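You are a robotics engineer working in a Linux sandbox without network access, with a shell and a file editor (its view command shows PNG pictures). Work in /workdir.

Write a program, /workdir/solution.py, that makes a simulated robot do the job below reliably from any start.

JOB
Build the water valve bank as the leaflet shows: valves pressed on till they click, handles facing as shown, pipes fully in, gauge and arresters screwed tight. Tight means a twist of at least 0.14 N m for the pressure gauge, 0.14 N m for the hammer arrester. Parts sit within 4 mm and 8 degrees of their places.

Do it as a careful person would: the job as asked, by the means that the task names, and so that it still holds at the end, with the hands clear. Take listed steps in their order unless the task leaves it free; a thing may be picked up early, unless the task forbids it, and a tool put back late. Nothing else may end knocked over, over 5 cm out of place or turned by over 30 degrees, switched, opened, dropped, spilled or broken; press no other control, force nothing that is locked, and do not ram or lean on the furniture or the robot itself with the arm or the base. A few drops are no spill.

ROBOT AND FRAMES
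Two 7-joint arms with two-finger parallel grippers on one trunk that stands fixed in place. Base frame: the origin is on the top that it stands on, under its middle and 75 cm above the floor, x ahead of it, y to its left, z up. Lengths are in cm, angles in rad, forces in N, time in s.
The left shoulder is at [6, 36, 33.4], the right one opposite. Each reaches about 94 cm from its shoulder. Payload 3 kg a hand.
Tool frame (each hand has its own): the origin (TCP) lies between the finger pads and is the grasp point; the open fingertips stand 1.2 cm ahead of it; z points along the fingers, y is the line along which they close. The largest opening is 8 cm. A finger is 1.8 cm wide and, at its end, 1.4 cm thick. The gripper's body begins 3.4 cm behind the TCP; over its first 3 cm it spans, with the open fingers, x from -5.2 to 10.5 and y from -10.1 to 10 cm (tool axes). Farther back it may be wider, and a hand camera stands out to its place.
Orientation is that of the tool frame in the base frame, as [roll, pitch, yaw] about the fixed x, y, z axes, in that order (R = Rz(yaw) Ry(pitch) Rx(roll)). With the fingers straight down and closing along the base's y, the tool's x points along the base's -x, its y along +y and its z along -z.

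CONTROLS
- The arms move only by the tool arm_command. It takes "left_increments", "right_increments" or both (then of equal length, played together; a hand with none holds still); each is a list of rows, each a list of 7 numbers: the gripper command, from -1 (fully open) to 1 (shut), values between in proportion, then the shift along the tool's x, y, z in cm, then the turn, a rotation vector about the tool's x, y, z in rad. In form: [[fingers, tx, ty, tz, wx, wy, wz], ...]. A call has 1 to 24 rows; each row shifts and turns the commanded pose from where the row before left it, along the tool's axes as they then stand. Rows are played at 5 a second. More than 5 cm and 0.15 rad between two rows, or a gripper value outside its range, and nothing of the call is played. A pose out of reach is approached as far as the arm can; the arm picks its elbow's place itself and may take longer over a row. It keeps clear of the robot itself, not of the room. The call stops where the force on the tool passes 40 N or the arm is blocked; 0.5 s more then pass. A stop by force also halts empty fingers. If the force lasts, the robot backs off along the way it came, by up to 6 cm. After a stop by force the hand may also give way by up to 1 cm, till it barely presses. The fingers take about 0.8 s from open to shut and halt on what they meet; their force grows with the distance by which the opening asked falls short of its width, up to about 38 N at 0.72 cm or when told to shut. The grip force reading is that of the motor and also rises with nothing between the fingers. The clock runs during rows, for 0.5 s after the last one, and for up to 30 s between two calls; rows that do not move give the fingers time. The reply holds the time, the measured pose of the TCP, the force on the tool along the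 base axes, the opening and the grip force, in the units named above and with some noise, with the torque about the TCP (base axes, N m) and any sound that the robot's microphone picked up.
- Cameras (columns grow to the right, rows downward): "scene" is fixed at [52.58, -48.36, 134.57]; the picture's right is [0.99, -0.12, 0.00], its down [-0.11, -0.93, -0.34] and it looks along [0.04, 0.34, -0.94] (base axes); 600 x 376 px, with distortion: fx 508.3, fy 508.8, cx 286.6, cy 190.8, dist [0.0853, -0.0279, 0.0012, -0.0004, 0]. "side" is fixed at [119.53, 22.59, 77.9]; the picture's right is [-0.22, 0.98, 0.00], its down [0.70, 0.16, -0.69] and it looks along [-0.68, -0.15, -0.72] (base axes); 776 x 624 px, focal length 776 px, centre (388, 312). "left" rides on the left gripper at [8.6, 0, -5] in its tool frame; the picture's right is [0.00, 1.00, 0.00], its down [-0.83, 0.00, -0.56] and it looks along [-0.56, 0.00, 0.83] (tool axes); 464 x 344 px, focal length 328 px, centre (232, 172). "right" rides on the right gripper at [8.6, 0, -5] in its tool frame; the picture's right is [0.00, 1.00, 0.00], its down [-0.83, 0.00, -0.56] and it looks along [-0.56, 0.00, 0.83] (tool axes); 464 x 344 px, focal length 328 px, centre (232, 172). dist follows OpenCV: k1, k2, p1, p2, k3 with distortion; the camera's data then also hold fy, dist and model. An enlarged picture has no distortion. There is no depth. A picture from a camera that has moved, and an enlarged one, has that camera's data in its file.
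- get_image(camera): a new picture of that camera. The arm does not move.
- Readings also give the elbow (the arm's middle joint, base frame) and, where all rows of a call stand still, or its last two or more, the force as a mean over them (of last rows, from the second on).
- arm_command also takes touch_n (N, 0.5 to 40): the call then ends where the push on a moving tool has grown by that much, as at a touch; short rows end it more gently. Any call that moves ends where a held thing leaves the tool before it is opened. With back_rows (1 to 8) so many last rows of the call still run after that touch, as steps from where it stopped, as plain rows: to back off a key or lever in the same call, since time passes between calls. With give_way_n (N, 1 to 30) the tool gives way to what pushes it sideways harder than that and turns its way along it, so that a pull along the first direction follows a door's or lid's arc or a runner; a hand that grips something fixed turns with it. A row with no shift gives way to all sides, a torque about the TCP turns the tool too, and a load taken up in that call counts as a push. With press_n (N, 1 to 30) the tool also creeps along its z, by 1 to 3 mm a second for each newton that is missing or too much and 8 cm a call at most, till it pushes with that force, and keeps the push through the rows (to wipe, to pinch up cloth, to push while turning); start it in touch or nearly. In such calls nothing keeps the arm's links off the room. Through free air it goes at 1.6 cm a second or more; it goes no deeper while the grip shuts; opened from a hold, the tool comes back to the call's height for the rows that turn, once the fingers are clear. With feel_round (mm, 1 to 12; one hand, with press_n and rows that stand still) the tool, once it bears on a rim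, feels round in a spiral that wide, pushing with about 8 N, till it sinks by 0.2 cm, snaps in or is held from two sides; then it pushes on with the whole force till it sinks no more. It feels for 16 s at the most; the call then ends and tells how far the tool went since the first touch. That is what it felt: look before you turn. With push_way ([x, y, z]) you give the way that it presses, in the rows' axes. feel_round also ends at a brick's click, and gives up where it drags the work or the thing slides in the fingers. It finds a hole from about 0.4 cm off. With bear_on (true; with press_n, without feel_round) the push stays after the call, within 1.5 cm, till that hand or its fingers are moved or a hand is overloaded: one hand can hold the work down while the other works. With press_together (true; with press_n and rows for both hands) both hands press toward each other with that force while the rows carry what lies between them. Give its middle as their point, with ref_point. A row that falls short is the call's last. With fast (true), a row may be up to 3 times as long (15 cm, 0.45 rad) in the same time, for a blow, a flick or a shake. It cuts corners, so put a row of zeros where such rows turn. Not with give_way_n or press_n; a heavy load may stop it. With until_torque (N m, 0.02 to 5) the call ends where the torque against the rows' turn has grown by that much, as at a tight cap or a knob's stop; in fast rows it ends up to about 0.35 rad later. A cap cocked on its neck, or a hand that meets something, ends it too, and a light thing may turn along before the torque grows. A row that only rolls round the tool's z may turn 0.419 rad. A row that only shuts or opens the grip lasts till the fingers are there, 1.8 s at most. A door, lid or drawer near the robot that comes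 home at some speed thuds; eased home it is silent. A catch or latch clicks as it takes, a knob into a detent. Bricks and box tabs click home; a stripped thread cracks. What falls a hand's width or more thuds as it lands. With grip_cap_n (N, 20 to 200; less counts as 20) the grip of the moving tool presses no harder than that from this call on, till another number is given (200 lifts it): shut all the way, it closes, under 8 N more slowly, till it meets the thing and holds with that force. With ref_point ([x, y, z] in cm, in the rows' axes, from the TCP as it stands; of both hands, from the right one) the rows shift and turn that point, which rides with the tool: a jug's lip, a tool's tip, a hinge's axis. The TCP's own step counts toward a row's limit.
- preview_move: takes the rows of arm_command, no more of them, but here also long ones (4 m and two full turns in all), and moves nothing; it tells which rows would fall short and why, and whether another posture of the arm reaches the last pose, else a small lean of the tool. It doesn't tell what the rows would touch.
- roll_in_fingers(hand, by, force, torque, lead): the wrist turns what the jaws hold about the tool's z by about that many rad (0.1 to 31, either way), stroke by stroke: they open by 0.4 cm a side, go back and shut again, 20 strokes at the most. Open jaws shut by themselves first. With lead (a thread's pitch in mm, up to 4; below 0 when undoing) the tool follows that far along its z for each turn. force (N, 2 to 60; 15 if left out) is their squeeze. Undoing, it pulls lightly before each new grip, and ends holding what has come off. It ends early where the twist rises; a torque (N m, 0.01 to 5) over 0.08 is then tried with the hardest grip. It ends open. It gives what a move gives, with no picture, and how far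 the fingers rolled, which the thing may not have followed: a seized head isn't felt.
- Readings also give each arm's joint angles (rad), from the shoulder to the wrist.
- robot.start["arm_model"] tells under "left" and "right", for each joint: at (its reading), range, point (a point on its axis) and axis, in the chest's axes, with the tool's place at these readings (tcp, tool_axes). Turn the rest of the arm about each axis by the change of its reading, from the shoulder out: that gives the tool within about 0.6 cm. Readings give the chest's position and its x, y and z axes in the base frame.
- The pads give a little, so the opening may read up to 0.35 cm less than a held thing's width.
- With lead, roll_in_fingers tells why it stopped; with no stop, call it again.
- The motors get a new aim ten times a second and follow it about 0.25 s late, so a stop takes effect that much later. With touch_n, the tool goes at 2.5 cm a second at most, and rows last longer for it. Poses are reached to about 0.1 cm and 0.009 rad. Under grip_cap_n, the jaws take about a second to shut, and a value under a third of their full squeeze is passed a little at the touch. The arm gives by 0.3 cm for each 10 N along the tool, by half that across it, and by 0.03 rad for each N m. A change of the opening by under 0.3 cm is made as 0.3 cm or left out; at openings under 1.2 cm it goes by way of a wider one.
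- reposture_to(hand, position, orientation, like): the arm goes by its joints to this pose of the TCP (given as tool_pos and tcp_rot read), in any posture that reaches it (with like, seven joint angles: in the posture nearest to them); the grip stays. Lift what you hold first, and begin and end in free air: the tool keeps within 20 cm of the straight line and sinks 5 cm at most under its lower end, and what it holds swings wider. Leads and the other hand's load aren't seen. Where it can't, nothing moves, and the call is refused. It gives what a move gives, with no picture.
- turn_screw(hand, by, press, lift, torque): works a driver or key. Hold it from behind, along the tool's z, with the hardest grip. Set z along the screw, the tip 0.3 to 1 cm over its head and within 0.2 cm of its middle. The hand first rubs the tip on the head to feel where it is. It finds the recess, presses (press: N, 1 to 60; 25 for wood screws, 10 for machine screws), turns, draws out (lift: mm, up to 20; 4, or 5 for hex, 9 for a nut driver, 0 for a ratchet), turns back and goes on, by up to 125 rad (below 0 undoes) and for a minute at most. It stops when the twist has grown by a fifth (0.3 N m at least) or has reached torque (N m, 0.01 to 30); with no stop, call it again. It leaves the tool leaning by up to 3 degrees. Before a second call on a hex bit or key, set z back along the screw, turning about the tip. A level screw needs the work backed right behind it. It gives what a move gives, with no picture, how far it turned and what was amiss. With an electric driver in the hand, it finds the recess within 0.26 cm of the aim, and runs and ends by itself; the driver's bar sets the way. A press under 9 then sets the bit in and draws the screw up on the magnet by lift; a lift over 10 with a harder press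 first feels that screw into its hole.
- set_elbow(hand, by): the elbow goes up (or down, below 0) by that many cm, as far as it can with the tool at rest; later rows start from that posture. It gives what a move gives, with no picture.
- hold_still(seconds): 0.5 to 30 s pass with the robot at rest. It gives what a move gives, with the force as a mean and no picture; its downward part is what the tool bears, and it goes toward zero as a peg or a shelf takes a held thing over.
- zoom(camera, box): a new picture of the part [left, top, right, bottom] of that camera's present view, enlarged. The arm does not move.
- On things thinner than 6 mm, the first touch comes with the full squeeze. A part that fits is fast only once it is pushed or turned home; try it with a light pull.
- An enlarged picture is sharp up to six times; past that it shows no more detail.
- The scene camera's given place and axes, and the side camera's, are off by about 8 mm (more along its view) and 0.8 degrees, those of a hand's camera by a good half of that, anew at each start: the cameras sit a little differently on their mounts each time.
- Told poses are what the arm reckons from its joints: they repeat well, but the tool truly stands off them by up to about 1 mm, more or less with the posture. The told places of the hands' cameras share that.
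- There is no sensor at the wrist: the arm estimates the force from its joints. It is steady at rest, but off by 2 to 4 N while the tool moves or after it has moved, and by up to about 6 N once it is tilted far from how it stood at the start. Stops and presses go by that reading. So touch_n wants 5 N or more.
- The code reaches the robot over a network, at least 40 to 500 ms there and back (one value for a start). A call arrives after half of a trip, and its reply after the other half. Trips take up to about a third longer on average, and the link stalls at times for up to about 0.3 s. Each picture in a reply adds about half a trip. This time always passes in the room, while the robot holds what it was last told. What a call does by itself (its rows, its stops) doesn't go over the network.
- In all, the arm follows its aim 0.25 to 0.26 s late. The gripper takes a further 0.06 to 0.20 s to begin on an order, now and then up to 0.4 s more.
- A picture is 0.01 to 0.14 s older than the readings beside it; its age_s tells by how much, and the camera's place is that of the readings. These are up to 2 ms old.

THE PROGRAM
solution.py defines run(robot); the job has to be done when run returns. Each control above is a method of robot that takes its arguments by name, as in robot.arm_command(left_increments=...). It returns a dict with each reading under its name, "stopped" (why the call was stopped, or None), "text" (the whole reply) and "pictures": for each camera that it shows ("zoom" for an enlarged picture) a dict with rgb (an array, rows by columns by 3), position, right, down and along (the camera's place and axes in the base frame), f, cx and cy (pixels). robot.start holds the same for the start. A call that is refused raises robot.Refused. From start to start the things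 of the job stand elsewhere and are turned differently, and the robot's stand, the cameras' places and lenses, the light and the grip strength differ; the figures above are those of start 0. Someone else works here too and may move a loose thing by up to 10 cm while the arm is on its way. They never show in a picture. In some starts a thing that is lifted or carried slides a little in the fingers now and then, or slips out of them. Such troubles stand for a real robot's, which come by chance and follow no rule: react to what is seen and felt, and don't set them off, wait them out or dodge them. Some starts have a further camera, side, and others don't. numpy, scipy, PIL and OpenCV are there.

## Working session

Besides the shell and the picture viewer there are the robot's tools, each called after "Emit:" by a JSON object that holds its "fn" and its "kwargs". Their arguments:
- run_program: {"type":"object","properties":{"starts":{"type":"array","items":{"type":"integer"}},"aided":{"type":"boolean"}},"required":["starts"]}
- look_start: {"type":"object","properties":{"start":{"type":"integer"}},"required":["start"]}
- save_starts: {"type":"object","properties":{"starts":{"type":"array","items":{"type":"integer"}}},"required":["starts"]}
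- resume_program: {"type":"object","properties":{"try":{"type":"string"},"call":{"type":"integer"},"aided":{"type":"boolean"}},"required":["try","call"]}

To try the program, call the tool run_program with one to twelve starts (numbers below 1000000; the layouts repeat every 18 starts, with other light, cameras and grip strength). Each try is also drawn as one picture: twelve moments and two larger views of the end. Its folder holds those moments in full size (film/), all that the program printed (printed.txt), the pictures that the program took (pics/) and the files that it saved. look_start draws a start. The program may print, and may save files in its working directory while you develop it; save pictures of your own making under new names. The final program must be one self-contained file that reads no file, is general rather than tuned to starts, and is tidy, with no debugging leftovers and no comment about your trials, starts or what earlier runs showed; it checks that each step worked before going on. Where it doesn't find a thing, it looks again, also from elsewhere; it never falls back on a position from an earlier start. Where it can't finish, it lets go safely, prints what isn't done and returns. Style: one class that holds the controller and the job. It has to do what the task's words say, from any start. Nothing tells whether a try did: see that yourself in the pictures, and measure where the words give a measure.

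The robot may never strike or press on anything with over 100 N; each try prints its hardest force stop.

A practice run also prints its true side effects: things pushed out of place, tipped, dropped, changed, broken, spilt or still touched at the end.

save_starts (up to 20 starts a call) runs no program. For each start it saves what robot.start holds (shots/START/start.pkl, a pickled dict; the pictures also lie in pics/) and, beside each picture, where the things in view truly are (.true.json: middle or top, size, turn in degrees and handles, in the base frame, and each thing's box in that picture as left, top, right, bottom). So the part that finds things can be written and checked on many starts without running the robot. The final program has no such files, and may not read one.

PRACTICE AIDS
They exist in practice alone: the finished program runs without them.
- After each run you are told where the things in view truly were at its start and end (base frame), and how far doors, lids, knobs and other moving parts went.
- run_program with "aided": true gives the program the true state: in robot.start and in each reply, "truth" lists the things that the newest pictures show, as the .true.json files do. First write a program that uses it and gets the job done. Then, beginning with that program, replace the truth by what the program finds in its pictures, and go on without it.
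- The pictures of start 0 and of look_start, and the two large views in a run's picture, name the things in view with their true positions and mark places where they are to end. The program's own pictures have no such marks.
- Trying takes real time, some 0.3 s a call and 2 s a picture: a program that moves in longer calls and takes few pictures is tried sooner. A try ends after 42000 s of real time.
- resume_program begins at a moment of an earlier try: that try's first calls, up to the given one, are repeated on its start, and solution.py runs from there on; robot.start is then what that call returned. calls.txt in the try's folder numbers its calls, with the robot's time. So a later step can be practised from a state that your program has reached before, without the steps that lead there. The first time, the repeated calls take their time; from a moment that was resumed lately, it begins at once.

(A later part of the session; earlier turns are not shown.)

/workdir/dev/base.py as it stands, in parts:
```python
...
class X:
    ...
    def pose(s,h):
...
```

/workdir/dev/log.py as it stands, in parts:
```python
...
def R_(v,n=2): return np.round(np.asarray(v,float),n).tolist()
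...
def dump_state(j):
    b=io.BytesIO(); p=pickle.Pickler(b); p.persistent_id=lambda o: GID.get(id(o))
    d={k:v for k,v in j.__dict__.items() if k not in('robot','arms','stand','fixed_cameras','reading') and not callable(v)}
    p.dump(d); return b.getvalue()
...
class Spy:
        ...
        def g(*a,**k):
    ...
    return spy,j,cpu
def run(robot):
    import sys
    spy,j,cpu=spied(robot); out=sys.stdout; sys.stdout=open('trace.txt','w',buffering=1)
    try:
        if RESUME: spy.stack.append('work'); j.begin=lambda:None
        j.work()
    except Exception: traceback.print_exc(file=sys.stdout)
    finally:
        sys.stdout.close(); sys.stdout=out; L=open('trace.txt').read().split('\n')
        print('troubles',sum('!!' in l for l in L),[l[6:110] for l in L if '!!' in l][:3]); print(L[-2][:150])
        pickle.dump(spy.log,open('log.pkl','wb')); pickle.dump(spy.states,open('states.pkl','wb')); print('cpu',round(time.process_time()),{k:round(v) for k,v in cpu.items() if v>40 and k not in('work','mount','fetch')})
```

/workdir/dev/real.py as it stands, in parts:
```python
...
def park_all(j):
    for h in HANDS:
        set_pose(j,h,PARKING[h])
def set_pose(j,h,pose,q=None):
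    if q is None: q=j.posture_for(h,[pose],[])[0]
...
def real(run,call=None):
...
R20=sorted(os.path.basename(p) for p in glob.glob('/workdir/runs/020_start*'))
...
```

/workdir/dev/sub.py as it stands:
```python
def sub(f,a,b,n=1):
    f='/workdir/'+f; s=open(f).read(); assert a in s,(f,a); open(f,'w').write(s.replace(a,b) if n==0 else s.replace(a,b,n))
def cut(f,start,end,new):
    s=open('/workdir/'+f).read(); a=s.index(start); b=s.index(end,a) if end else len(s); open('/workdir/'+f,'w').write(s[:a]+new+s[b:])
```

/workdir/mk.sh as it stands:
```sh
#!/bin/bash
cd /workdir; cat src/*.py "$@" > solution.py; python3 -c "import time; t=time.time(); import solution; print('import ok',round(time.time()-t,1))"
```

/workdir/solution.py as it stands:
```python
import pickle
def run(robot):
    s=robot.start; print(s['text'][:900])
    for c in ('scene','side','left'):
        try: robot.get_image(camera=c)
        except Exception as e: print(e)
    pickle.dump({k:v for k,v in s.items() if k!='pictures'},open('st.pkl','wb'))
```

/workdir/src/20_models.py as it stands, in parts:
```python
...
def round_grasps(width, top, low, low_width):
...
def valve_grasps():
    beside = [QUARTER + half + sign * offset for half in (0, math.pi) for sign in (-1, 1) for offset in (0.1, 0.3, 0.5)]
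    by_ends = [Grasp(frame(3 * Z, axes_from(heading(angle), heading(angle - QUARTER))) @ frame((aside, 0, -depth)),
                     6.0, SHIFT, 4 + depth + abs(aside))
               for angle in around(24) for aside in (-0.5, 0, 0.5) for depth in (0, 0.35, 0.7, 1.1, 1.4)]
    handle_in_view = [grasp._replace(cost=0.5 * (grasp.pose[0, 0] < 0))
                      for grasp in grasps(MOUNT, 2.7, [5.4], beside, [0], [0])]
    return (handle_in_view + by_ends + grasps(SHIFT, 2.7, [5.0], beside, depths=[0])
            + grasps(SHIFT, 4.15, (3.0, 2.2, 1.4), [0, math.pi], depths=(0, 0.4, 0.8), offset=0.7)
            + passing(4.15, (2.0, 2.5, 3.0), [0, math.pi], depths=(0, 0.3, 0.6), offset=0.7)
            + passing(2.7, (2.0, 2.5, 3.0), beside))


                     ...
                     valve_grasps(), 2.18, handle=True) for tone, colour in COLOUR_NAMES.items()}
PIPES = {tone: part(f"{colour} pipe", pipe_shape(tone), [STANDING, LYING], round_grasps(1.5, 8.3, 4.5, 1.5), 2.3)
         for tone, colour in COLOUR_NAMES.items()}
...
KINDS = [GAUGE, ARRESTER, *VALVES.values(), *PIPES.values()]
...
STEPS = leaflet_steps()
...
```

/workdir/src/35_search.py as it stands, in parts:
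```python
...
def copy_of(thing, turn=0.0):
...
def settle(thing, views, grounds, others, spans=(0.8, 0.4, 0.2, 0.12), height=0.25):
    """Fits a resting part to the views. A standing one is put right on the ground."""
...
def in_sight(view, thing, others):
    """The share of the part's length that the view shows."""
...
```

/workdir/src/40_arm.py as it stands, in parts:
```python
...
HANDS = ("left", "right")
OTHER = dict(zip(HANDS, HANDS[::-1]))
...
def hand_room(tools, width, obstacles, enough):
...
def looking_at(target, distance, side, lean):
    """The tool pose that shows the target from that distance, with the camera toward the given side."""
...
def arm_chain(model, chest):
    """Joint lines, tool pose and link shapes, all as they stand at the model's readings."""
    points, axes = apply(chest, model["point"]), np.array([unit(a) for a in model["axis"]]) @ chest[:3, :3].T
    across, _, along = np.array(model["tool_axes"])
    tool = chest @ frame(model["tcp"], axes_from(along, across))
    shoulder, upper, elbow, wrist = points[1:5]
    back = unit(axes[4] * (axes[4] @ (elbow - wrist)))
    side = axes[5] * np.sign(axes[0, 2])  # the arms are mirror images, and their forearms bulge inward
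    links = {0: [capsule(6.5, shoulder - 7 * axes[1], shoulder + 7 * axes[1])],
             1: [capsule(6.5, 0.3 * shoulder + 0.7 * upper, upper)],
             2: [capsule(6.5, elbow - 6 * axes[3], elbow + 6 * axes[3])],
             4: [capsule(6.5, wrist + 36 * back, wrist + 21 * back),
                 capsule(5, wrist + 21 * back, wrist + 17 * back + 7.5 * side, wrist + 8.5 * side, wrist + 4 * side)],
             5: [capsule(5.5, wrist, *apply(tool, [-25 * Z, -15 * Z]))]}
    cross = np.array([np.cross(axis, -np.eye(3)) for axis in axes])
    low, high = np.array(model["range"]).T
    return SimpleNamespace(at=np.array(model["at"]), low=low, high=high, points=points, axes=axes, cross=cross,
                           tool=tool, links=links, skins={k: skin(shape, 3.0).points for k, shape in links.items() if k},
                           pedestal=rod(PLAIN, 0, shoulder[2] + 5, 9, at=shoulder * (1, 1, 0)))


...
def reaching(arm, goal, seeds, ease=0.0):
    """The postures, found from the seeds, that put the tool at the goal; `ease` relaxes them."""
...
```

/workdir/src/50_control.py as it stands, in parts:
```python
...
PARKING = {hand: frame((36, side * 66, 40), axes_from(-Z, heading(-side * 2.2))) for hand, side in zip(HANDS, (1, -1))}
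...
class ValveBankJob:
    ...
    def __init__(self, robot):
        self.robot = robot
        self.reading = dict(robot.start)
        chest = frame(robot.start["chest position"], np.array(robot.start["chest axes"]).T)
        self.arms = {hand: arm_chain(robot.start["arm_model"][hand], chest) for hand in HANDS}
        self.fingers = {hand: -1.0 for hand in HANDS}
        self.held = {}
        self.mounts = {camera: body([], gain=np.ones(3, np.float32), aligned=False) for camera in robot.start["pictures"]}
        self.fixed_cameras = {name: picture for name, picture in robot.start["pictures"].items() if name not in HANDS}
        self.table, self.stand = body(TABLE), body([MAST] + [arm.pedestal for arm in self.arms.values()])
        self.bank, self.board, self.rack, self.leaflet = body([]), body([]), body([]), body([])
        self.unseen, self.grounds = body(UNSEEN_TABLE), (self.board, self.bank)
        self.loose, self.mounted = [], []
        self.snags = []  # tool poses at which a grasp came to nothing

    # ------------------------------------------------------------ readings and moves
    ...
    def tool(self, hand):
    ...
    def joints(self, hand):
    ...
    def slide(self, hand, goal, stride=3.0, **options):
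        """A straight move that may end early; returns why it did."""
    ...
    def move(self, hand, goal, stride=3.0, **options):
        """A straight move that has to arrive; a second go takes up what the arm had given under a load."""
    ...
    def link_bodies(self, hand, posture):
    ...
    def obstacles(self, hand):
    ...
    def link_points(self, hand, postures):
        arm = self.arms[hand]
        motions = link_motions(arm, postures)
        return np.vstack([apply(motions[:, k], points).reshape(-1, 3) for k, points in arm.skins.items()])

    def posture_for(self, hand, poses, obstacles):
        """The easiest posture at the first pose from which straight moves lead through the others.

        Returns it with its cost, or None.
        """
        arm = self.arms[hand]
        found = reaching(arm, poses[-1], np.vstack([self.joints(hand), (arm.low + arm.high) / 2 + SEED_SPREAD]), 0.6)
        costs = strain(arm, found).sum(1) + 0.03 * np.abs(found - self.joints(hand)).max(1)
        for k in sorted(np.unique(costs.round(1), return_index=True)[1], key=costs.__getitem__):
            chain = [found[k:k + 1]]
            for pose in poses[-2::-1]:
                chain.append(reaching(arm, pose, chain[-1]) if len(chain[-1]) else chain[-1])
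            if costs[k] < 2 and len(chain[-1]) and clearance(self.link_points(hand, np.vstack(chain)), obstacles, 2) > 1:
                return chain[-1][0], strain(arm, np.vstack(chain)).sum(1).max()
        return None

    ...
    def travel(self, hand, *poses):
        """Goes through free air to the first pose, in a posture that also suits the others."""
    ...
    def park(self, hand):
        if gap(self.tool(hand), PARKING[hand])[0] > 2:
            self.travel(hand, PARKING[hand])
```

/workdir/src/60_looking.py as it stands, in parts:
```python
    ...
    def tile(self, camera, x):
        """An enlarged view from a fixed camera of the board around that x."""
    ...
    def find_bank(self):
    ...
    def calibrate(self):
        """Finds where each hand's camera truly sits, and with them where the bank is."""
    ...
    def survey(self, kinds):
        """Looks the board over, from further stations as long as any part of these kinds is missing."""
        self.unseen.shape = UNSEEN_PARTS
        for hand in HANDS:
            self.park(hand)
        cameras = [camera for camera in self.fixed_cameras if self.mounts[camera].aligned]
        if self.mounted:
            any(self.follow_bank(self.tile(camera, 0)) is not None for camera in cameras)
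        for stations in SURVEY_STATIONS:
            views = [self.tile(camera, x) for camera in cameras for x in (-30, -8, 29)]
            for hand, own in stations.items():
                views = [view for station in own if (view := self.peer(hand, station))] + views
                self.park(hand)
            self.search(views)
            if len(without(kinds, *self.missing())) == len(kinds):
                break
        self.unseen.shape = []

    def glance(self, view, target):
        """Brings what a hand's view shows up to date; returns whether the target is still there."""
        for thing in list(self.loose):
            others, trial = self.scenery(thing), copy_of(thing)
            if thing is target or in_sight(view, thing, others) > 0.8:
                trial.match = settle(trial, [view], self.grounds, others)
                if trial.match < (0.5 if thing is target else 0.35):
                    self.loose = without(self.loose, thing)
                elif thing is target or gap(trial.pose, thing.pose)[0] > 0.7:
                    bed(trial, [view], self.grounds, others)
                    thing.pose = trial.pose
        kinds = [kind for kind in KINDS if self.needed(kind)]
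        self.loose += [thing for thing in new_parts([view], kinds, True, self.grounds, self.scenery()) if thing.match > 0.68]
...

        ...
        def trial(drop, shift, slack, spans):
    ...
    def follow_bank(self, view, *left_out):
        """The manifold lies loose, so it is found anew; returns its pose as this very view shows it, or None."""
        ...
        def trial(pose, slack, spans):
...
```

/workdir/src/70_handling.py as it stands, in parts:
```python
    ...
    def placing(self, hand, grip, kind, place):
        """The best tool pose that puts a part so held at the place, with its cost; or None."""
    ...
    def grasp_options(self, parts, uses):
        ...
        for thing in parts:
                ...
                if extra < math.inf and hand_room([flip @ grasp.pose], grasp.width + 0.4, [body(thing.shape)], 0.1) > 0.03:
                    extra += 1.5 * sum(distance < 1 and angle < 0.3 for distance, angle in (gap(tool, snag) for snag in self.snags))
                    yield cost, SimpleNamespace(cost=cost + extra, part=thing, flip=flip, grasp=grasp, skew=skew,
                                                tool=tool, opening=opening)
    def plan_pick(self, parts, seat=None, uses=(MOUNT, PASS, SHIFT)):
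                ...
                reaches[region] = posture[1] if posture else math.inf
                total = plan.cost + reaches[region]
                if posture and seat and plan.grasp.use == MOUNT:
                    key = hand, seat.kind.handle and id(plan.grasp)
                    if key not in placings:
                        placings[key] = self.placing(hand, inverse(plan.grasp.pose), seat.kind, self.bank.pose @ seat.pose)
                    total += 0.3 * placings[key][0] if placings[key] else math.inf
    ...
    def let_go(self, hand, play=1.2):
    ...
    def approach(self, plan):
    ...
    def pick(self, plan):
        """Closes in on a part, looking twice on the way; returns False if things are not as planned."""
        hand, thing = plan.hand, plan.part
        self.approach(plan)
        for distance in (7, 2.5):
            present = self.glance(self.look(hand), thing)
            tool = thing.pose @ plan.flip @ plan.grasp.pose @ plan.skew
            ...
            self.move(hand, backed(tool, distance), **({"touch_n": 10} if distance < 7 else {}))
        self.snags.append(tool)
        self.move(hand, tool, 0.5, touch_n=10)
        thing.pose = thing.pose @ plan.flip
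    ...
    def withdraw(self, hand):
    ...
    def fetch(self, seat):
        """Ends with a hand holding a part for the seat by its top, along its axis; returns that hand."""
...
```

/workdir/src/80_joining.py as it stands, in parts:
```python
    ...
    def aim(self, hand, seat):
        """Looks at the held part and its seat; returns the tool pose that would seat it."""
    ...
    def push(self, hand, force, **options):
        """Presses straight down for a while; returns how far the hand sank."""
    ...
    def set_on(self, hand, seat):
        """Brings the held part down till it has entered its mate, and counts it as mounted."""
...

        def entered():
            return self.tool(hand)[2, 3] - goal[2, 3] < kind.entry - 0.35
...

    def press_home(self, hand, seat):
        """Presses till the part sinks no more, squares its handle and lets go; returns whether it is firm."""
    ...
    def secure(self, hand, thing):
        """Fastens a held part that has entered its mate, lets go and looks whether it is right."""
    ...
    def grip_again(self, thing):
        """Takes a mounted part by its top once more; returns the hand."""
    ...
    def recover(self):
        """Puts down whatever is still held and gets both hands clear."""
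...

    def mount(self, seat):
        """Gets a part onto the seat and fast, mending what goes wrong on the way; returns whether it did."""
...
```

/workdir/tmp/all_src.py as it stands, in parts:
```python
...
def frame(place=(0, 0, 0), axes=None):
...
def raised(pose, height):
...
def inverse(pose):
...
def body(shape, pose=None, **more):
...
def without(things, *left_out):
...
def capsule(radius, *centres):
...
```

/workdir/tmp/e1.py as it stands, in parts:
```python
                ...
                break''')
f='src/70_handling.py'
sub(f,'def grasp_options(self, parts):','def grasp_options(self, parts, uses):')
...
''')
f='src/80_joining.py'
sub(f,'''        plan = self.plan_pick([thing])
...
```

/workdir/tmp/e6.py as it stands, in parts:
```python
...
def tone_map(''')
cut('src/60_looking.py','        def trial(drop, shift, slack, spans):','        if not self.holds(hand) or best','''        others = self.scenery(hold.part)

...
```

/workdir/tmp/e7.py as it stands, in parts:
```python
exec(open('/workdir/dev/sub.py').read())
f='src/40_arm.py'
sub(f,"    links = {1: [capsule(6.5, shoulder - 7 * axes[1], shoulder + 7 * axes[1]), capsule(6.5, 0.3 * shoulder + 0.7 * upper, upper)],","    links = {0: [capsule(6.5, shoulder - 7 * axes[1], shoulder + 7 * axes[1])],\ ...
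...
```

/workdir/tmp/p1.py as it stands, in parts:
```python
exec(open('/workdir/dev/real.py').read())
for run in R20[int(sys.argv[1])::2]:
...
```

```bash
cd /workdir && cp -r src src_bak_021 && cat > tmp/e8.py <<'E'
exec(open('/workdir/dev/sub.py').read())
# models
sub('src/20_models.py',"round_grasps(1.5, 8.3, 4.5, 1.5)","round_grasps(1.5, 7.6, 4.0, 1.5)")
sub('src/20_models.py',"for offset in (0.1, 0.3, 0.5)]","for offset in (0.1, 0.3, 0.62)]")
# arm
sub('src/40_arm.py',"links = {0: [capsule(6.5, shoulder","links = {0: [capsule(7.5, shoulder")
sub('src/50_control.py',"""        self.snags = []  # tool poses at which a grasp came to nothing
""","""        self.parked = {hand: [] for hand in HANDS}  # each arm's links as they stand while it waits
        self.snags = []  # plans to take a part that came to nothing
""")
sub('src/50_control.py',"""        arm = self.arms[hand]
        found = reaching(""","""        arm, obstacles = self.arms[hand], obstacles + self.parked[OTHER[hand]]
        found = reaching(""")
sub('src/50_control.py',"obstacles, 2) > 1:","obstacles, 2) > 1.5:")
sub('src/50_control.py',"""            self.travel(hand, PARKING[hand])
""","""            self.travel(hand, PARKING[hand])
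            self.parked[hand] = self.link_bodies(hand, self.joints(hand))
""")
# looking
sub('src/60_looking.py',"""        if self.mounted:
            any(self.follow_bank(self.tile(camera, 0)) is not None for camera in cameras)
""","""        for camera in cameras:
            if self.follow_bank(self.tile(camera, 0)) is not None:
                break
""")
sub('src/60_looking.py',"""            if thing is target or in_sight(view, thing, others) > 0.8:
                trial.match""","""            if thing is target or (in_sight(view, thing, others) > 0.8
                                   and settle(copy_of(thing), [view], self.grounds, others, (0.3, 0.15)) < 0.6):
                trial.match""")
# handling
sub('src/70_handling.py',"""                    extra += 1.5 * sum(distance < 1 and angle < 0.3 for distance, angle in (gap(tool, snag) for snag in self.snags))
""","")
sub('src/70_handling.py',"""                total = plan.cost + reaches[region]
""","""                total = plan.cost + reaches[region]
                for snag in self.snags:
                    distance, angle = gap(plan.tool, snag.tool)
                    total += 0.8 * (distance < 1.5 and angle < 0.3) + 0.4 * (distance < 4 and snag.hand == hand) * (1 + (angle < 0.8))
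""")
sub('src/70_handling.py',"""        hand, thing = plan.hand, plan.part
        self.approach(plan)
""","""        hand, thing = plan.hand, plan.part
        self.snags.append(plan)
        self.approach(plan)
""")
sub('src/70_handling.py',"""        self.snags.append(tool)
""","")
# joining
cut('src/80_joining.py',"        def entered():","    def press_home",'''        def entered(goal):
            return self.tool(hand)[2, 3] - goal[2, 3] < min(kind.entry - 0.35, 1.2)

        for attempt, aside in enumerate((0, 0, 0.25, -0.25, 0.5, -0.5)):
            for height in (1.2, 0.4):
                goal = self.aim(hand, seat) @ frame(aside * X)
                self.move(hand, raised(goal, kind.entry + height), 1.0, touch_n=10)
            self.slide(hand, goal, 0.25, touch_n=6)
            feeling = {"feel_round": 2} if attempt and not entered(goal) else {}
            self.push(hand, 8 if kind.threaded else 28 if attempt else 24, **feeling)
            if entered(goal) and entered(self.aim(hand, seat)):
                thing.seat, thing.place, thing.right = seat, seat.pose, False
                self.mounted.append(thing)
                return thing
            self.push(hand, 4)
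            self.move(hand, raised(self.tool(hand), 1.5), 0.5)
        raise RuntimeError(f"the {kind.name} did not go onto its mate")

''')
cut('src/80_joining.py',"    def mount(self, seat):","def run(robot)",'''    def retire(self):
        """Leaves the hands empty and clear, whatever has gone wrong before."""
        for _ in range(3):
            try:
                return self.recover()
            except RuntimeError as trouble:
                print(f"Clearing the hands: {trouble}")
        for hand in list(self.held):
            self.slide(hand, raised(self.tool(hand), -30), 0.5, touch_n=6)
            self.let_go(hand)
            self.withdraw(hand)

    def mount(self, seat):
        """Gets a part onto the seat and fast, mending what goes wrong on the way."""
        troubled = False
        for _ in range(8):
            try:
                if troubled:
                    self.recover()
                    self.survey([seat.kind])
                    troubled = False
                thing = next((thing for thing in self.mounted if thing.seat is seat), None)
                if thing is None:
                    hand = self.fetch(seat)
                    thing = self.set_on(hand, seat)
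                else:
                    hand = self.grip_again(thing)
                self.secure(hand, thing)
                if thing.right:
                    return
            except RuntimeError as trouble:
                print(f"{seat.name}: {trouble}")
                troubled = True
        raise RuntimeError(f"the {seat.name} could not be mounted")

    def begin(self):
        for hand in HANDS:
            self.slide(hand, raised(self.tool(hand), 8))
            self.park(hand)
        self.find_bank()
        self.calibrate()
        self.survey(KINDS)

    def work(self):
        try:
            self.begin()
            for seat in STEPS:
                self.mount(seat)
        except RuntimeError as trouble:
            print(f"Stopped: {trouble}")
        self.retire()
        undone = without(STEPS, *(thing.seat for thing in self.mounted if thing.right))
        print("Not done: " + ", ".join(seat.name for seat in undone) if undone else "The valve bank is built.")


''')
sub('dev/real.py',"""        set_pose(j,h,PARKING[h])
""","""        set_pose(j,h,PARKING[h]); j.parked[h]=j.link_bodies(h,j.joints(h))
""")
E
python3 tmp/e8.py && ./mk.sh dev/log.py && (timeout 560 python3 tmp/p1.py 0 > tmp/p1_0.txt 2>&1 &  timeout 560 python3 tmp/p1.py 1 > tmp/p1_1.txt 2>&1; wait); cat tmp/p1_0.txt tmp/p1_1.txt
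```

```text
import ok 1.3
1 [([-18, -13], 'rP3/rP3'), ([-39, -6], 'lS5/lS5'), ([-24, 14], 'lP4/lP4'), ([-32, 8], 'lP4/lP4'), ([-21, 6], 'lP4/rP5'), ([-39, 7], 'lS7/lS7'), ([-31, 18], 'rP5/rP5')] 96
3 [([-7, 15], 'lP3/lP3'), ([-14, -13], 'rP3/rP3'), ([-24, 15], 'lP3/lP3'), ([-26, 1], 'lS5/rS5'), ([-36, -4], 'lP4/lP4'), ([-39, 8], 'lP4/lP4'), ([-28, -11], 'rP3/rP3')] 21
6 [([-15, 12], 'lS5/lS5'), ([-32, 10], 'lS5/lS5'), ([-24, 10], 'lP3/lP3'), ([-38, -3], 'lP3/lP3'), ([-40, 8], 'lS6/lS6'), ([-30, -1], 'lS5/lS5'), ([-23, 2], 'lM0/lP2')] 70
9 [([-10, 14], 'lP4/lP4'), ([-32, -13], 'lP4/lP4'), ([-32, 1], 'lS5/lS5'), ([-40, -10], 'lP4/lP4'), ([-24, 14], 'rP3/rP3'), ([-16, 12], 'lS6/lS6'), ([-35, 8], 'lP4/lP4')] 44
11 [([-22, 7], 'lP4/lP5'), ([-23, 14], 'lS6/lS6'), ([-29, -11], 'lP3/lP3'), ([-23, -11], 'rP3/rP3'), ([-30, 12], 'rP4/rP4'), ([-33, 2], 'lP4/lP4'), ([-40, 9], 'lS6/lS6')] 67
14 [([-42, 7], 'lS6/lS6'), ([-20, -14], 'rP3/rP3'), ([-26, 14], 'lS5/lS5'), ([-29, 8], 'lP4/lP4'), ([-10, 12], 'lP3/lP3'), ([-34, -7], 'lM0/lM0'), ([-24, -2], 'rP4/rP4')] 39
2 [([0, -13], 'rP3/rP3'), ([-21, -14], 'rP3/rP3'), ([-34, -4], 'lP4/lP4'), ([-40, 4], 'lP4/lP4'), ([-24, 16], 'lP4/lP4'), ([-36, 13], 'lP4/lP4'), ([-41, -2], 'lP4/lP4')] 32
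5 [([-38, -9], 'lP4/lP4'), ([2, 16], 'rP3/rP4'), ([-21, -10], 'lP3/lP3'), ([-27, 17], 'lP4/lP4'), ([-29, 6], 'lP3/lP3'), ([-37, 6], 'lP4/lP4'), ([-36, 13], 'rP5/rP5')] 38
7 [([-19, 13], 'lP3/lP3'), ([-25, 16], 'lP3/lP3'), ([-23, -12], 'lP3/lP3'), ([-30, 12], 'lP4/lP4'), ([-38, -9], 'lP4/lP4'), ([-39, 10], 'lP4/lP4'), ([-29, -12], 'lP4/lP4')] 40
10 [([-21, 17], 'lP4/lP4'), ([-33, 7], 'lP3/lP3'), ([-21, -2], 'lP3/lP4'), ([-39, -13], 'lS5/lS5'), ([-27, 15], 'lP4/lP4'), ([-34, 15], 'lP5/lP5'), ([-29, -12], 'lP3/lP3')] 46
13 [([-39, 4], 'lP5/lP5'), ([-21, 10], 'lP4/lP4'), ([-11, 15], 'rP3/rP3'), ([-25, -8], 'lP3/lP3'), ([-36, -11], 'lP3/lP3'), ([-32, 8], 'lP3/lP3'), ([-26, 9], 'lM0/lM0')] 27
17 [([-12, 19], 'rP3/rP3'), ([-1, 16], 'rP4/lS5'), ([-35, 5], 'lP3/lP3'), ([-31, -13], 'lP3/lP3'), ([-31, 16], 'lP5/lP5'), ([-24, 6], 'lP4/lP4'), ([-20, 12], 'lP3/lP3')] 37
```

```bash
cd /workdir && cat > tmp/r2.py <<'E'
exec(open('/workdir/dev/real.py').read())
for run in R20[:4]:
    j=real(run); print(run, R_(j.arms['left'].points[0]))
    def ok(h,st):
        x,y,d,s,l=st; pose=j.board.pose@looking_at((x,y,3),d,s,l); j.unseen.shape=UNSEEN_PARTS
        r=hand_room([pose],8,j.obstacles(h),3)>=2 and j.posture_for(h,[pose],j.obstacles(h)) is not None; j.unseen.shape=[]; return 'Y' if r else '-'
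    print(' cal',{h:''.join(ok(h,s) for s in CALIBRATION_STATIONS) for h in HANDS},' survey',[{h[0]:''.join(ok(h,s) for s in own) for h,own in S.items()} for S in SURVEY_STATIONS])
    j.loose=[]; out=[]
    for k,seat in enumerate(STEPS):
        j.mounted=[body(s.kind.shape,j.bank.pose@s.pose,kind=s.kind,seat=s) for s in STEPS[:k]]
        gs=[g for g in seat.kind.grasps if g.use==MOUNT]; gs=gs if seat.kind.handle else gs[:1]
        if seat.kind.handle and k not in(3,5,6,9): continue
        out.append((k,{h[0]:' '.join('-' if (p:=j.placing(h,inverse(g.pose),seat.kind,j.bank.pose@seat.pose)) is None else f'{p[0]:.1f}' for g in gs) for h in HANDS}))
    for o in out: print('  ',o)
    if run==R20[1]: break
E
timeout 550 python3 tmp/r2.py
```

```text
020_start181 [5.99, 35.99, 33.41]
 cal {'left': 'YYYYYY', 'right': 'YYYYYY'}  survey [{'r': 'YY', 'l': 'YYYY'}, {'r': 'YYY', 'l': 'YYY-'}, {'r': 'YY', 'l': 'YYYY'}]
   (0, {'l': '0.0', 'r': '0.0'})
   (1, {'l': '0.0', 'r': '0.0'})
   (2, {'l': '0.0', 'r': '0.0'})
   (3, {'l': '0.0 0.0 0.0 0.0 0.0 0.0 0.4 0.8 1.7 0.2 0.1 0.0', 'r': '0.6 - - 0.2 0.1 0.0 0.0 0.0 0.0 0.0 0.0 0.0'})
   (5, {'l': '0.6 0.6 0.1 0.6 0.6 0.1 1.4 1.9 1.6 0.9 0.8 0.1', 'r': '1.0 1.5 - 0.7 0.7 0.1 0.6 0.6 0.1 0.6 0.6 0.1'})
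   (6, {'l': '0.0 0.0 0.0 0.0 0.0 0.0 0.3 0.7 - 0.1 0.1 0.0', 'r': '0.3 0.6 - 0.1 0.0 0.0 0.0 0.0 0.0 0.0 0.0 0.0'})
   (9, {'l': '- - 0.2 - - 0.1 - - - - - 0.2', 'r': '- - - - - 0.1 - - 0.2 - - 0.1'})
   (10, {'l': '0.0', 'r': '0.0'})
   (11, {'l': '0.0', 'r': '0.0'})
   (12, {'l': '0.0', 'r': '0.0'})
   (13, {'l': '0.0', 'r': '0.0'})
   (14, {'l': '0.5', 'r': '0.5'})
   (15, {'l': '0.0', 'r': '0.0'})
   (16, {'l': '0.0', 'r': '0.0'})
020_start182 [5.98, 36.0, 33.4]
 cal {'left': 'YYYYYY', 'right': 'YYYYYY'}  survey [{'r': 'YY', 'l': 'YYYY'}, {'r': 'YYY', 'l': 'YYY-'}, {'r': 'YY', 'l': 'YYYY'}]
   (0, {'l': '0.0', 'r': '0.0'})
   (1, {'l': '0.0', 'r': '0.0'})
   (2, {'l': '0.0', 'r': '0.0'})
   (3, {'l': '0.0 0.0 0.0 0.0 0.0 0.0 0.4 0.8 1.7 0.2 0.1 0.0', 'r': '0.6 - - 0.2 0.1 0.0 0.0 0.0 0.0 0.0 0.0 0.0'})
   (5, {'l': '0.6 0.6 0.1 0.6 0.6 0.1 1.4 1.9 1.6 0.9 0.8 0.1', 'r': '1.0 1.5 - 0.7 0.7 0.1 0.6 0.6 0.1 0.6 0.6 0.1'})
   (6, {'l': '0.0 0.0 0.0 0.0 0.0 0.0 0.3 0.7 - 0.1 0.1 0.0', 'r': '0.3 0.6 - 0.1 0.0 0.0 0.0 0.0 0.0 0.0 0.0 0.0'})
   (9, {'l': '- - 0.2 - - 0.1 - - - - - 0.2', 'r': '- - - - - 0.1 - - 0.2 - - 0.1'})
   (10, {'l': '0.0', 'r': '0.0'})
   (11, {'l': '0.0', 'r': '0.0'})
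   (12, {'l': '0.0', 'r': '0.0'})
   (13, {'l': '0.0', 'r': '0.0'})
   (14, {'l': '0.5', 'r': '0.5'})
   (15, {'l': '0.0', 'r': '0.0'})
   (16, {'l': '0.0', 'r': '0.0'})
```

```bash
cd /workdir && ./mk.sh dev/log.py
```

```text
import ok 1.2
```

Emit:
{"fn": "run_program", "kwargs": {"starts": [199,201,203,205,208,211], "aided": true}}

```text
start 199: the program ran to its end; ended at 9 s after 5 calls; force stops 0; side effects: none; picture: runs/023_start199/film.png
truly, at the start (base frame, cm): blue pipe middle [73.0, 15.4, 5.9], turned 45.0 degrees; blue pipe middle [80.0, 22.5, 5.9], turned 45.0 degrees; blue pipe middle [72.7, 22.8, 5.9], turned 45.0 degrees; blue pipe middle [76.5, 19.0, 5.9], turned 45.0 degrees; red pipe middle [69.2, 19.2, 5.9], turned 45.0 degrees; red pipe middle [76.2, 26.3, 5.9], turned 45.0 degrees; red pipe middle [81.5, 27.7, 5.9], turned 45.0 degrees; blue valve middle [28.0, -26.1, 2.1], turned 33.0 degrees; blue valve middle [32.6, -6.0, 2.0], turned -39.0 degrees; blue valve middle [16.9, -3.1, 1.8], turned 101.0 degrees; blue valve middle [18.9, -17.2, 2.0], turned 2.0 degrees; red valve middle [23.4, -12.5, 2.0], turned -38.0 degrees; red valve middle [47.2, -16.4, 1.4], turned -40.0 degrees; red valve middle [24.9, -2.8, 2.0], turned -63.0 degrees; pressure gauge middle [78.3, 33.4, 3.3], turned -165.0 degrees; hammer arrester middle [64.5, 23.5, 5.8], turned 45.0 degrees
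truly, at the end (base frame, cm): blue pipe middle [73.0, 15.4, 5.9], turned 45.0 degrees; blue pipe middle [80.0, 22.5, 5.9], turned 45.0 degrees; blue pipe middle [72.7, 22.8, 5.9], turned 45.0 degrees; blue pipe middle [76.5, 19.0, 5.9], turned 45.0 degrees; red pipe middle [69.2, 19.2, 5.9], turned 45.0 degrees; red pipe middle [76.2, 26.3, 5.9], turned 45.0 degrees; red pipe middle [81.5, 27.7, 5.9], turned 45.0 degrees; blue valve middle [28.0, -26.1, 2.1], turned 33.0 degrees; blue valve middle [32.6, -6.0, 2.0], turned -39.0 degrees; blue valve middle [16.9, -3.1, 1.8], turned 101.0 degrees; blue valve middle [18.9, -17.2, 2.0], turned 2.0 degrees; red valve middle [23.4, -12.5, 2.0], turned -38.0 degrees; red valve middle [47.2, -16.4, 1.4], turned -40.0 degrees; red valve middle [24.9, -2.8, 2.0], turned -63.0 degrees; pressure gauge middle [78.3, 33.4, 3.3], turned -165.0 degrees; hammer arrester middle [64.5, 23.5, 5.8], turned 45.0 degrees
troubles 0 []
_pickle.PicklingError: Can't pickle <class '<run_path>.Solid'>: import of module '<run_path>' failed
cpu 2 {}

start 201: the program ran to its end; ended at 7 s after 5 calls; force stops 0; side effects: none; picture: runs/023_start201/film.png
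truly, at the start (base frame, cm): blue pipe middle [73.0, 15.4, 5.9], turned 45.0 degrees; blue pipe middle [80.0, 22.5, 5.9], turned 45.0 degrees; blue pipe middle [72.7, 22.8, 5.9], turned 45.0 degrees; blue pipe middle [76.5, 19.0, 5.9], turned 45.0 degrees; red pipe middle [69.1, 19.3, 5.9], turned 45.0 degrees; red pipe middle [76.2, 26.3, 5.9], turned 45.0 degrees; red pipe middle [81.4, 27.8, 5.9], turned 45.0 degrees; blue valve middle [38.6, -22.2, 2.0], turned 169.0 degrees; blue valve middle [36.4, 11.8, 2.0], turned 63.0 degrees; blue valve middle [28.3, -21.9, 2.0], turned 105.0 degrees; blue valve middle [18.1, -15.4, 2.0], turned 97.0 degrees; red valve middle [32.7, -11.9, 2.1], turned 44.0 degrees; red valve middle [50.2, -14.0, 1.7], turned -96.0 degrees; red valve middle [23.9, -0.9, 2.0], turned 64.0 degrees; pressure gauge middle [72.0, 39.0, 3.3], turned -143.0 degrees; hammer arrester middle [64.5, 23.5, 5.8], turned 45.0 degrees
truly, at the end (base frame, cm): blue pipe middle [73.0, 15.4, 5.9], turned 45.0 degrees; blue pipe middle [80.0, 22.5, 5.9], turned 45.0 degrees; blue pipe middle [72.7, 22.8, 5.9], turned 45.0 degrees; blue pipe middle [76.5, 19.0, 5.9], turned 45.0 degrees; red pipe middle [69.1, 19.3, 5.9], turned 45.0 degrees; red pipe middle [76.2, 26.3, 5.9], turned 45.0 degrees; red pipe middle [81.4, 27.8, 5.9], turned 45.0 degrees; blue valve middle [38.6, -22.2, 2.0], turned 169.0 degrees; blue valve middle [36.4, 11.8, 2.0], turned 63.0 degrees; blue valve middle [28.3, -21.9, 2.0], turned 105.0 degrees; blue valve middle [18.1, -15.4, 2.0], turned 97.0 degrees; red valve middle [32.7, -11.9, 2.1], turned 44.0 degrees; red valve middle [50.2, -14.0, 1.7], turned -96.0 degrees; red valve middle [23.9, -0.9, 2.0], turned 64.0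 degrees; pressure gauge middle [72.0, 39.0, 3.3], turned -143.0 degrees; hammer arrester middle [64.5, 23.5, 5.8], turned 45.0 degrees
troubles 0 []
_pickle.PicklingError: Can't pickle <class '<run_path>.Solid'>: import of module '<run_path>' failed
cpu 2 {}

start 203: the program ran to its end; ended at 9 s after 5 calls; force stops 0; side effects: none; picture: runs/023_start203/film.png
truly, at the start (base frame, cm): blue pipe middle [73.0, 15.4, 5.9], turned 45.0 degrees; blue pipe middle [80.0, 22.5, 5.9], turned 45.0 degrees; blue pipe middle [72.7, 22.8, 5.9], turned 45.0 degrees; blue pipe middle [76.5, 19.0, 5.9], turned 45.0 degrees; red pipe middle [69.2, 19.2, 5.9], turned 45.0 degrees; red pipe middle [76.2, 26.3, 5.9], turned 45.0 degrees; red pipe middle [81.5, 27.7, 5.9], turned 45.0 degrees; blue valve middle [17.2, -11.7, 2.0], turned -75.0 degrees; blue valve middle [40.8, 17.9, 2.0], turned 148.0 degrees; blue valve middle [30.4, -28.4, 2.0], turned -113.0 degrees; blue valve middle [21.3, -17.7, 2.0], turned -72.0 degrees; red valve middle [25.7, -10.9, 2.0], turned -172.0 degrees; red valve middle [43.1, -16.3, 2.0], turned 129.0 degrees; red valve middle [19.9, -1.6, 2.0], turned -139.0 degrees; pressure gauge middle [73.4, 39.6, 3.3], turned -38.0 degrees; hammer arrester middle [64.5, 23.5, 5.8], turned 45.0 degrees
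truly, at the end (base frame, cm): blue pipe middle [73.0, 15.4, 5.9], turned 45.0 degrees; blue pipe middle [80.0, 22.5, 5.9], turned 45.0 degrees; blue pipe middle [72.7, 22.8, 5.9], turned 45.0 degrees; blue pipe middle [76.5, 19.0, 5.9], turned 45.0 degrees; red pipe middle [69.2, 19.2, 5.9], turned 45.0 degrees; red pipe middle [76.2, 26.3, 5.9], turned 45.0 degrees; red pipe middle [81.5, 27.7, 5.9], turned 45.0 degrees; blue valve middle [17.2, -11.7, 2.0], turned -75.0 degrees; blue valve middle [40.8, 17.9, 2.0], turned 148.0 degrees; blue valve middle [30.4, -28.4, 2.0], turned -113.0 degrees; blue valve middle [21.3, -17.7, 2.0], turned -72.0 degrees; red valve middle [25.7, -10.9, 2.0], turned -172.0 degrees; red valve middle [43.1, -16.3, 2.0], turned 129.0 degrees; red valve middle [19.9, -1.6, 2.0], turned -139.0 degrees; pressure gauge middle [73.4, 39.6, 3.3], turned -38.0 degrees; hammer arrester middle [64.5, 23.5, 5.8], turned 45.0 degrees
troubles 0 []
_pickle.PicklingError: Can't pickle <class '<run_path>.Solid'>: import of module '<run_path>' failed
cpu 1 {}

start 205: the program ran to its end; ended at 8 s after 5 calls; force stops 0; side effects: none; picture: runs/023_start205/film.png
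truly, at the start (base frame, cm): blue pipe middle [73.0, 15.4, 5.9], turned 45.0 degrees; blue pipe middle [80.0, 22.5, 5.9], turned 45.0 degrees; blue pipe middle [72.7, 22.8, 5.9], turned 45.0 degrees; blue pipe middle [76.5, 19.0, 5.9], turned 45.0 degrees; red pipe middle [69.1, 19.3, 5.9], turned 45.0 degrees; red pipe middle [76.2, 26.3, 5.9], turned 45.0 degrees; red pipe middle [81.4, 27.8, 5.9], turned 45.0 degrees; blue valve middle [30.0, -28.7, 2.0], turned -124.0 degrees; blue valve middle [28.9, 1.7, 2.0], turned 84.0 degrees; blue valve middle [39.9, -23.3, 1.8], turned -13.0 degrees; blue valve middle [16.7, -15.6, 2.0], turned -53.0 degrees; red valve middle [22.0, -8.2, 2.0], turned -51.0 degrees; red valve middle [43.6, -19.4, 1.8], turned -57.0 degrees; red valve middle [21.7, -1.1, 2.0], turned 135.0 degrees; pressure gauge middle [61.7, 33.9, 3.3], turned -54.0 degrees; hammer arrester middle [64.5, 23.5, 5.8], turned 45.0 degrees
truly, at the end (base frame, cm): blue pipe middle [73.0, 15.4, 5.9], turned 45.0 degrees; blue pipe middle [80.0, 22.5, 5.9], turned 45.0 degrees; blue pipe middle [72.7, 22.8, 5.9], turned 45.0 degrees; blue pipe middle [76.5, 19.0, 5.9], turned 45.0 degrees; red pipe middle [69.1, 19.3, 5.9], turned 45.0 degrees; red pipe middle [76.2, 26.3, 5.9], turned 45.0 degrees; red pipe middle [81.4, 27.8, 5.9], turned 45.0 degrees; blue valve middle [30.0, -28.7, 2.0], turned -124.0 degrees; blue valve middle [28.9, 1.7, 2.0], turned 84.0 degrees; blue valve middle [39.9, -23.3, 1.8], turned -13.0 degrees; blue valve middle [16.7, -15.6, 2.0], turned -53.0 degrees; red valve middle [22.0, -8.2, 2.0], turned -51.0 degrees; red valve middle [43.6, -19.4, 1.8], turned -57.0 degrees; red valve middle [21.7, -1.1, 2.0], turned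 135.0 degrees; pressure gauge middle [61.7, 33.9, 3.3], turned -54.0 degrees; hammer arrester middle [64.5, 23.5, 5.8], turned 45.0 degrees
troubles 0 []
_pickle.PicklingError: Can't pickle <class '<run_path>.Solid'>: import of module '<run_path>' failed
cpu 2 {}

start 208: the program ran to its end; ended at 8 s after 5 calls; force stops 0; side effects: none; picture: runs/023_start208/film.png
truly, at the start (base frame, cm): blue pipe middle [73.0, 15.4, 5.9], turned 45.0 degrees; blue pipe middle [80.0, 22.5, 5.9], turned 45.0 degrees; blue pipe middle [72.7, 22.8, 5.9], turned 45.0 degrees; blue pipe middle [76.5, 19.0, 5.9], turned 45.0 degrees; red pipe middle [69.2, 19.2, 5.9], turned 45.0 degrees; red pipe middle [76.2, 26.3, 5.9], turned 45.0 degrees; red pipe middle [81.5, 27.7, 5.9], turned 45.0 degrees; blue valve middle [24.0, -12.9, 2.0], turned 14.0 degrees; blue valve middle [25.3, 3.0, 2.0], turned 47.0 degrees; blue valve middle [40.0, -23.7, 1.8], turned -23.0 degrees; blue valve middle [32.2, -30.9, 1.4], turned -47.0 degrees; red valve middle [15.8, -7.9, 2.0], turned 141.0 degrees; red valve middle [36.8, -10.7, 2.1], turned 147.0 degrees; red valve middle [21.7, -2.1, 2.0], turned 83.0 degrees; pressure gauge middle [67.0, 40.8, 3.3], turned 127.0 degrees; hammer arrester middle [64.5, 23.5, 5.8], turned 45.0 degrees
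truly, at the end (base frame, cm): blue pipe middle [73.0, 15.4, 5.9], turned 45.0 degrees; blue pipe middle [80.0, 22.5, 5.9], turned 45.0 degrees; blue pipe middle [72.7, 22.8, 5.9], turned 45.0 degrees; blue pipe middle [76.5, 19.0, 5.9], turned 45.0 degrees; red pipe middle [69.2, 19.2, 5.9], turned 45.0 degrees; red pipe middle [76.2, 26.3, 5.9], turned 45.0 degrees; red pipe middle [81.5, 27.7, 5.9], turned 45.0 degrees; blue valve middle [24.0, -12.9, 2.0], turned 14.0 degrees; blue valve middle [25.3, 3.0, 2.0], turned 47.0 degrees; blue valve middle [40.0, -23.7, 1.8], turned -23.0 degrees; blue valve middle [32.2, -30.9, 1.4], turned -47.0 degrees; red valve middle [15.8, -7.9, 2.0], turned 141.0 degrees; red valve middle [36.8, -10.7, 2.1], turned 147.0 degrees; red valve middle [21.7, -2.1, 2.0], turned 83.0 degrees; pressure gauge middle [67.0, 40.8, 3.3], turned 127.0 degrees; hammer arrester middle [64.5, 23.5, 5.8], turned 45.0 degrees
troubles 0 []
_pickle.PicklingError: Can't pickle <class '<run_path>.Solid'>: import of module '<run_path>' failed
cpu 1 {}

start 211: the program ran to its end; ended at 7 s after 5 calls; force stops 0; side effects: none; picture: runs/023_start211/film.png
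truly, at the start (base frame, cm): blue pipe middle [73.0, 15.4, 5.9], turned 45.0 degrees; blue pipe middle [80.0, 22.5, 5.9], turned 45.0 degrees; blue pipe middle [72.7, 22.8, 5.9], turned 45.0 degrees; blue pipe middle [76.5, 19.0, 5.9], turned 45.0 degrees; red pipe middle [69.1, 19.3, 5.9], turned 45.0 degrees; red pipe middle [76.2, 26.3, 5.9], turned 45.0 degrees; red pipe middle [81.4, 27.8, 5.9], turned 45.0 degrees; blue valve middle [32.8, -28.4, 2.0], turned -179.0 degrees; blue valve middle [31.7, 8.0, 2.0], turned -161.0 degrees; blue valve middle [39.8, -18.6, 2.0], turned -75.0 degrees; blue valve middle [23.9, -11.9, 2.0], turned -20.0 degrees; red valve middle [20.0, -19.1, 2.0], turned 157.0 degrees; red valve middle [29.5, -3.2, 2.0], turned -83.0 degrees; red valve middle [26.8, -7.1, 3.9], turned 39.0 degrees; pressure gauge middle [70.1, 40.8, 3.3], turned 159.0 degrees; hammer arrester middle [64.5, 23.5, 5.8], turned 45.0 degrees
truly, at the end (base frame, cm): blue pipe middle [73.0, 15.4, 5.9], turned 45.0 degrees; blue pipe middle [80.0, 22.5, 5.9], turned 45.0 degrees; blue pipe middle [72.7, 22.8, 5.9], turned 45.0 degrees; blue pipe middle [76.5, 19.0, 5.9], turned 45.0 degrees; red pipe middle [69.1, 19.3, 5.9], turned 45.0 degrees; red pipe middle [76.2, 26.3, 5.9], turned 45.0 degrees; red pipe middle [81.4, 27.8, 5.9], turned 45.0 degrees; blue valve middle [32.8, -28.4, 2.0], turned -179.0 degrees; blue valve middle [31.7, 8.0, 2.0], turned -161.0 degrees; blue valve middle [39.8, -18.6, 2.0], turned -75.0 degrees; blue valve middle [23.9, -11.9, 2.0], turned -20.0 degrees; red valve middle [20.0, -19.1, 2.0], turned 157.0 degrees; red valve middle [29.5, -3.2, 2.0], turned -83.0 degrees; red valve middle [26.8, -7.1, 3.9], turned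 39.0 degrees; pressure gauge middle [70.1, 40.8, 3.3], turned 159.0 degrees; hammer arrester middle [64.5, 23.5, 5.8], turned 45.0 degrees
troubles 0 []
_pickle.PicklingError: Can't pickle <class '<run_path>.Solid'>: import of module '<run_path>' failed
cpu 2 {}
```

```bash
cd /workdir && python3 - <<'E'
exec(open('/workdir/dev/sub.py').read())
sub('dev/log.py',"('robot','arms','stand','fixed_cameras','reading')","('robot','arms','stand','fixed_cameras','reading','parked','snags')")
E
./mk.sh dev/log.py && python3 - <<'E'
import runpy,pickle,types
g=runpy.run_path('/workdir/solution.py'); g=g['run'].__globals__
print(list(g)[:3])
E
grep -n "Grasp\b" src/*.py | head -3; grep -n "held\[hand\] = " src/*.py; grep -n "\.seat\b.*=" src/80_joining.py | head
```

```text
import ok 1.1
['__name__', '__doc__', '__package__']
src/20_models.py:82:Grasp = namedtuple("Grasp", "pose width use cost")
src/20_models.py:90:    return [Grasp(frame(height * Z + math.copysign(offset, math.cos(spin)) * heading(spin), rot((spin - QUARTER) * Z))
src/20_models.py:107:    by_ends = [Grasp(frame(3 * Z, axes_from(heading(angle), heading(angle - QUARTER))) @ frame((aside, 0, -depth)),
src/70_handling.py:109:        self.held[hand] = SimpleNamespace(part=thing, grip=grip, taken=grip, width=self.width(hand), lay=thing.pose)
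41:                thing.seat, thing.place, thing.right = seat, seat.pose, False
```

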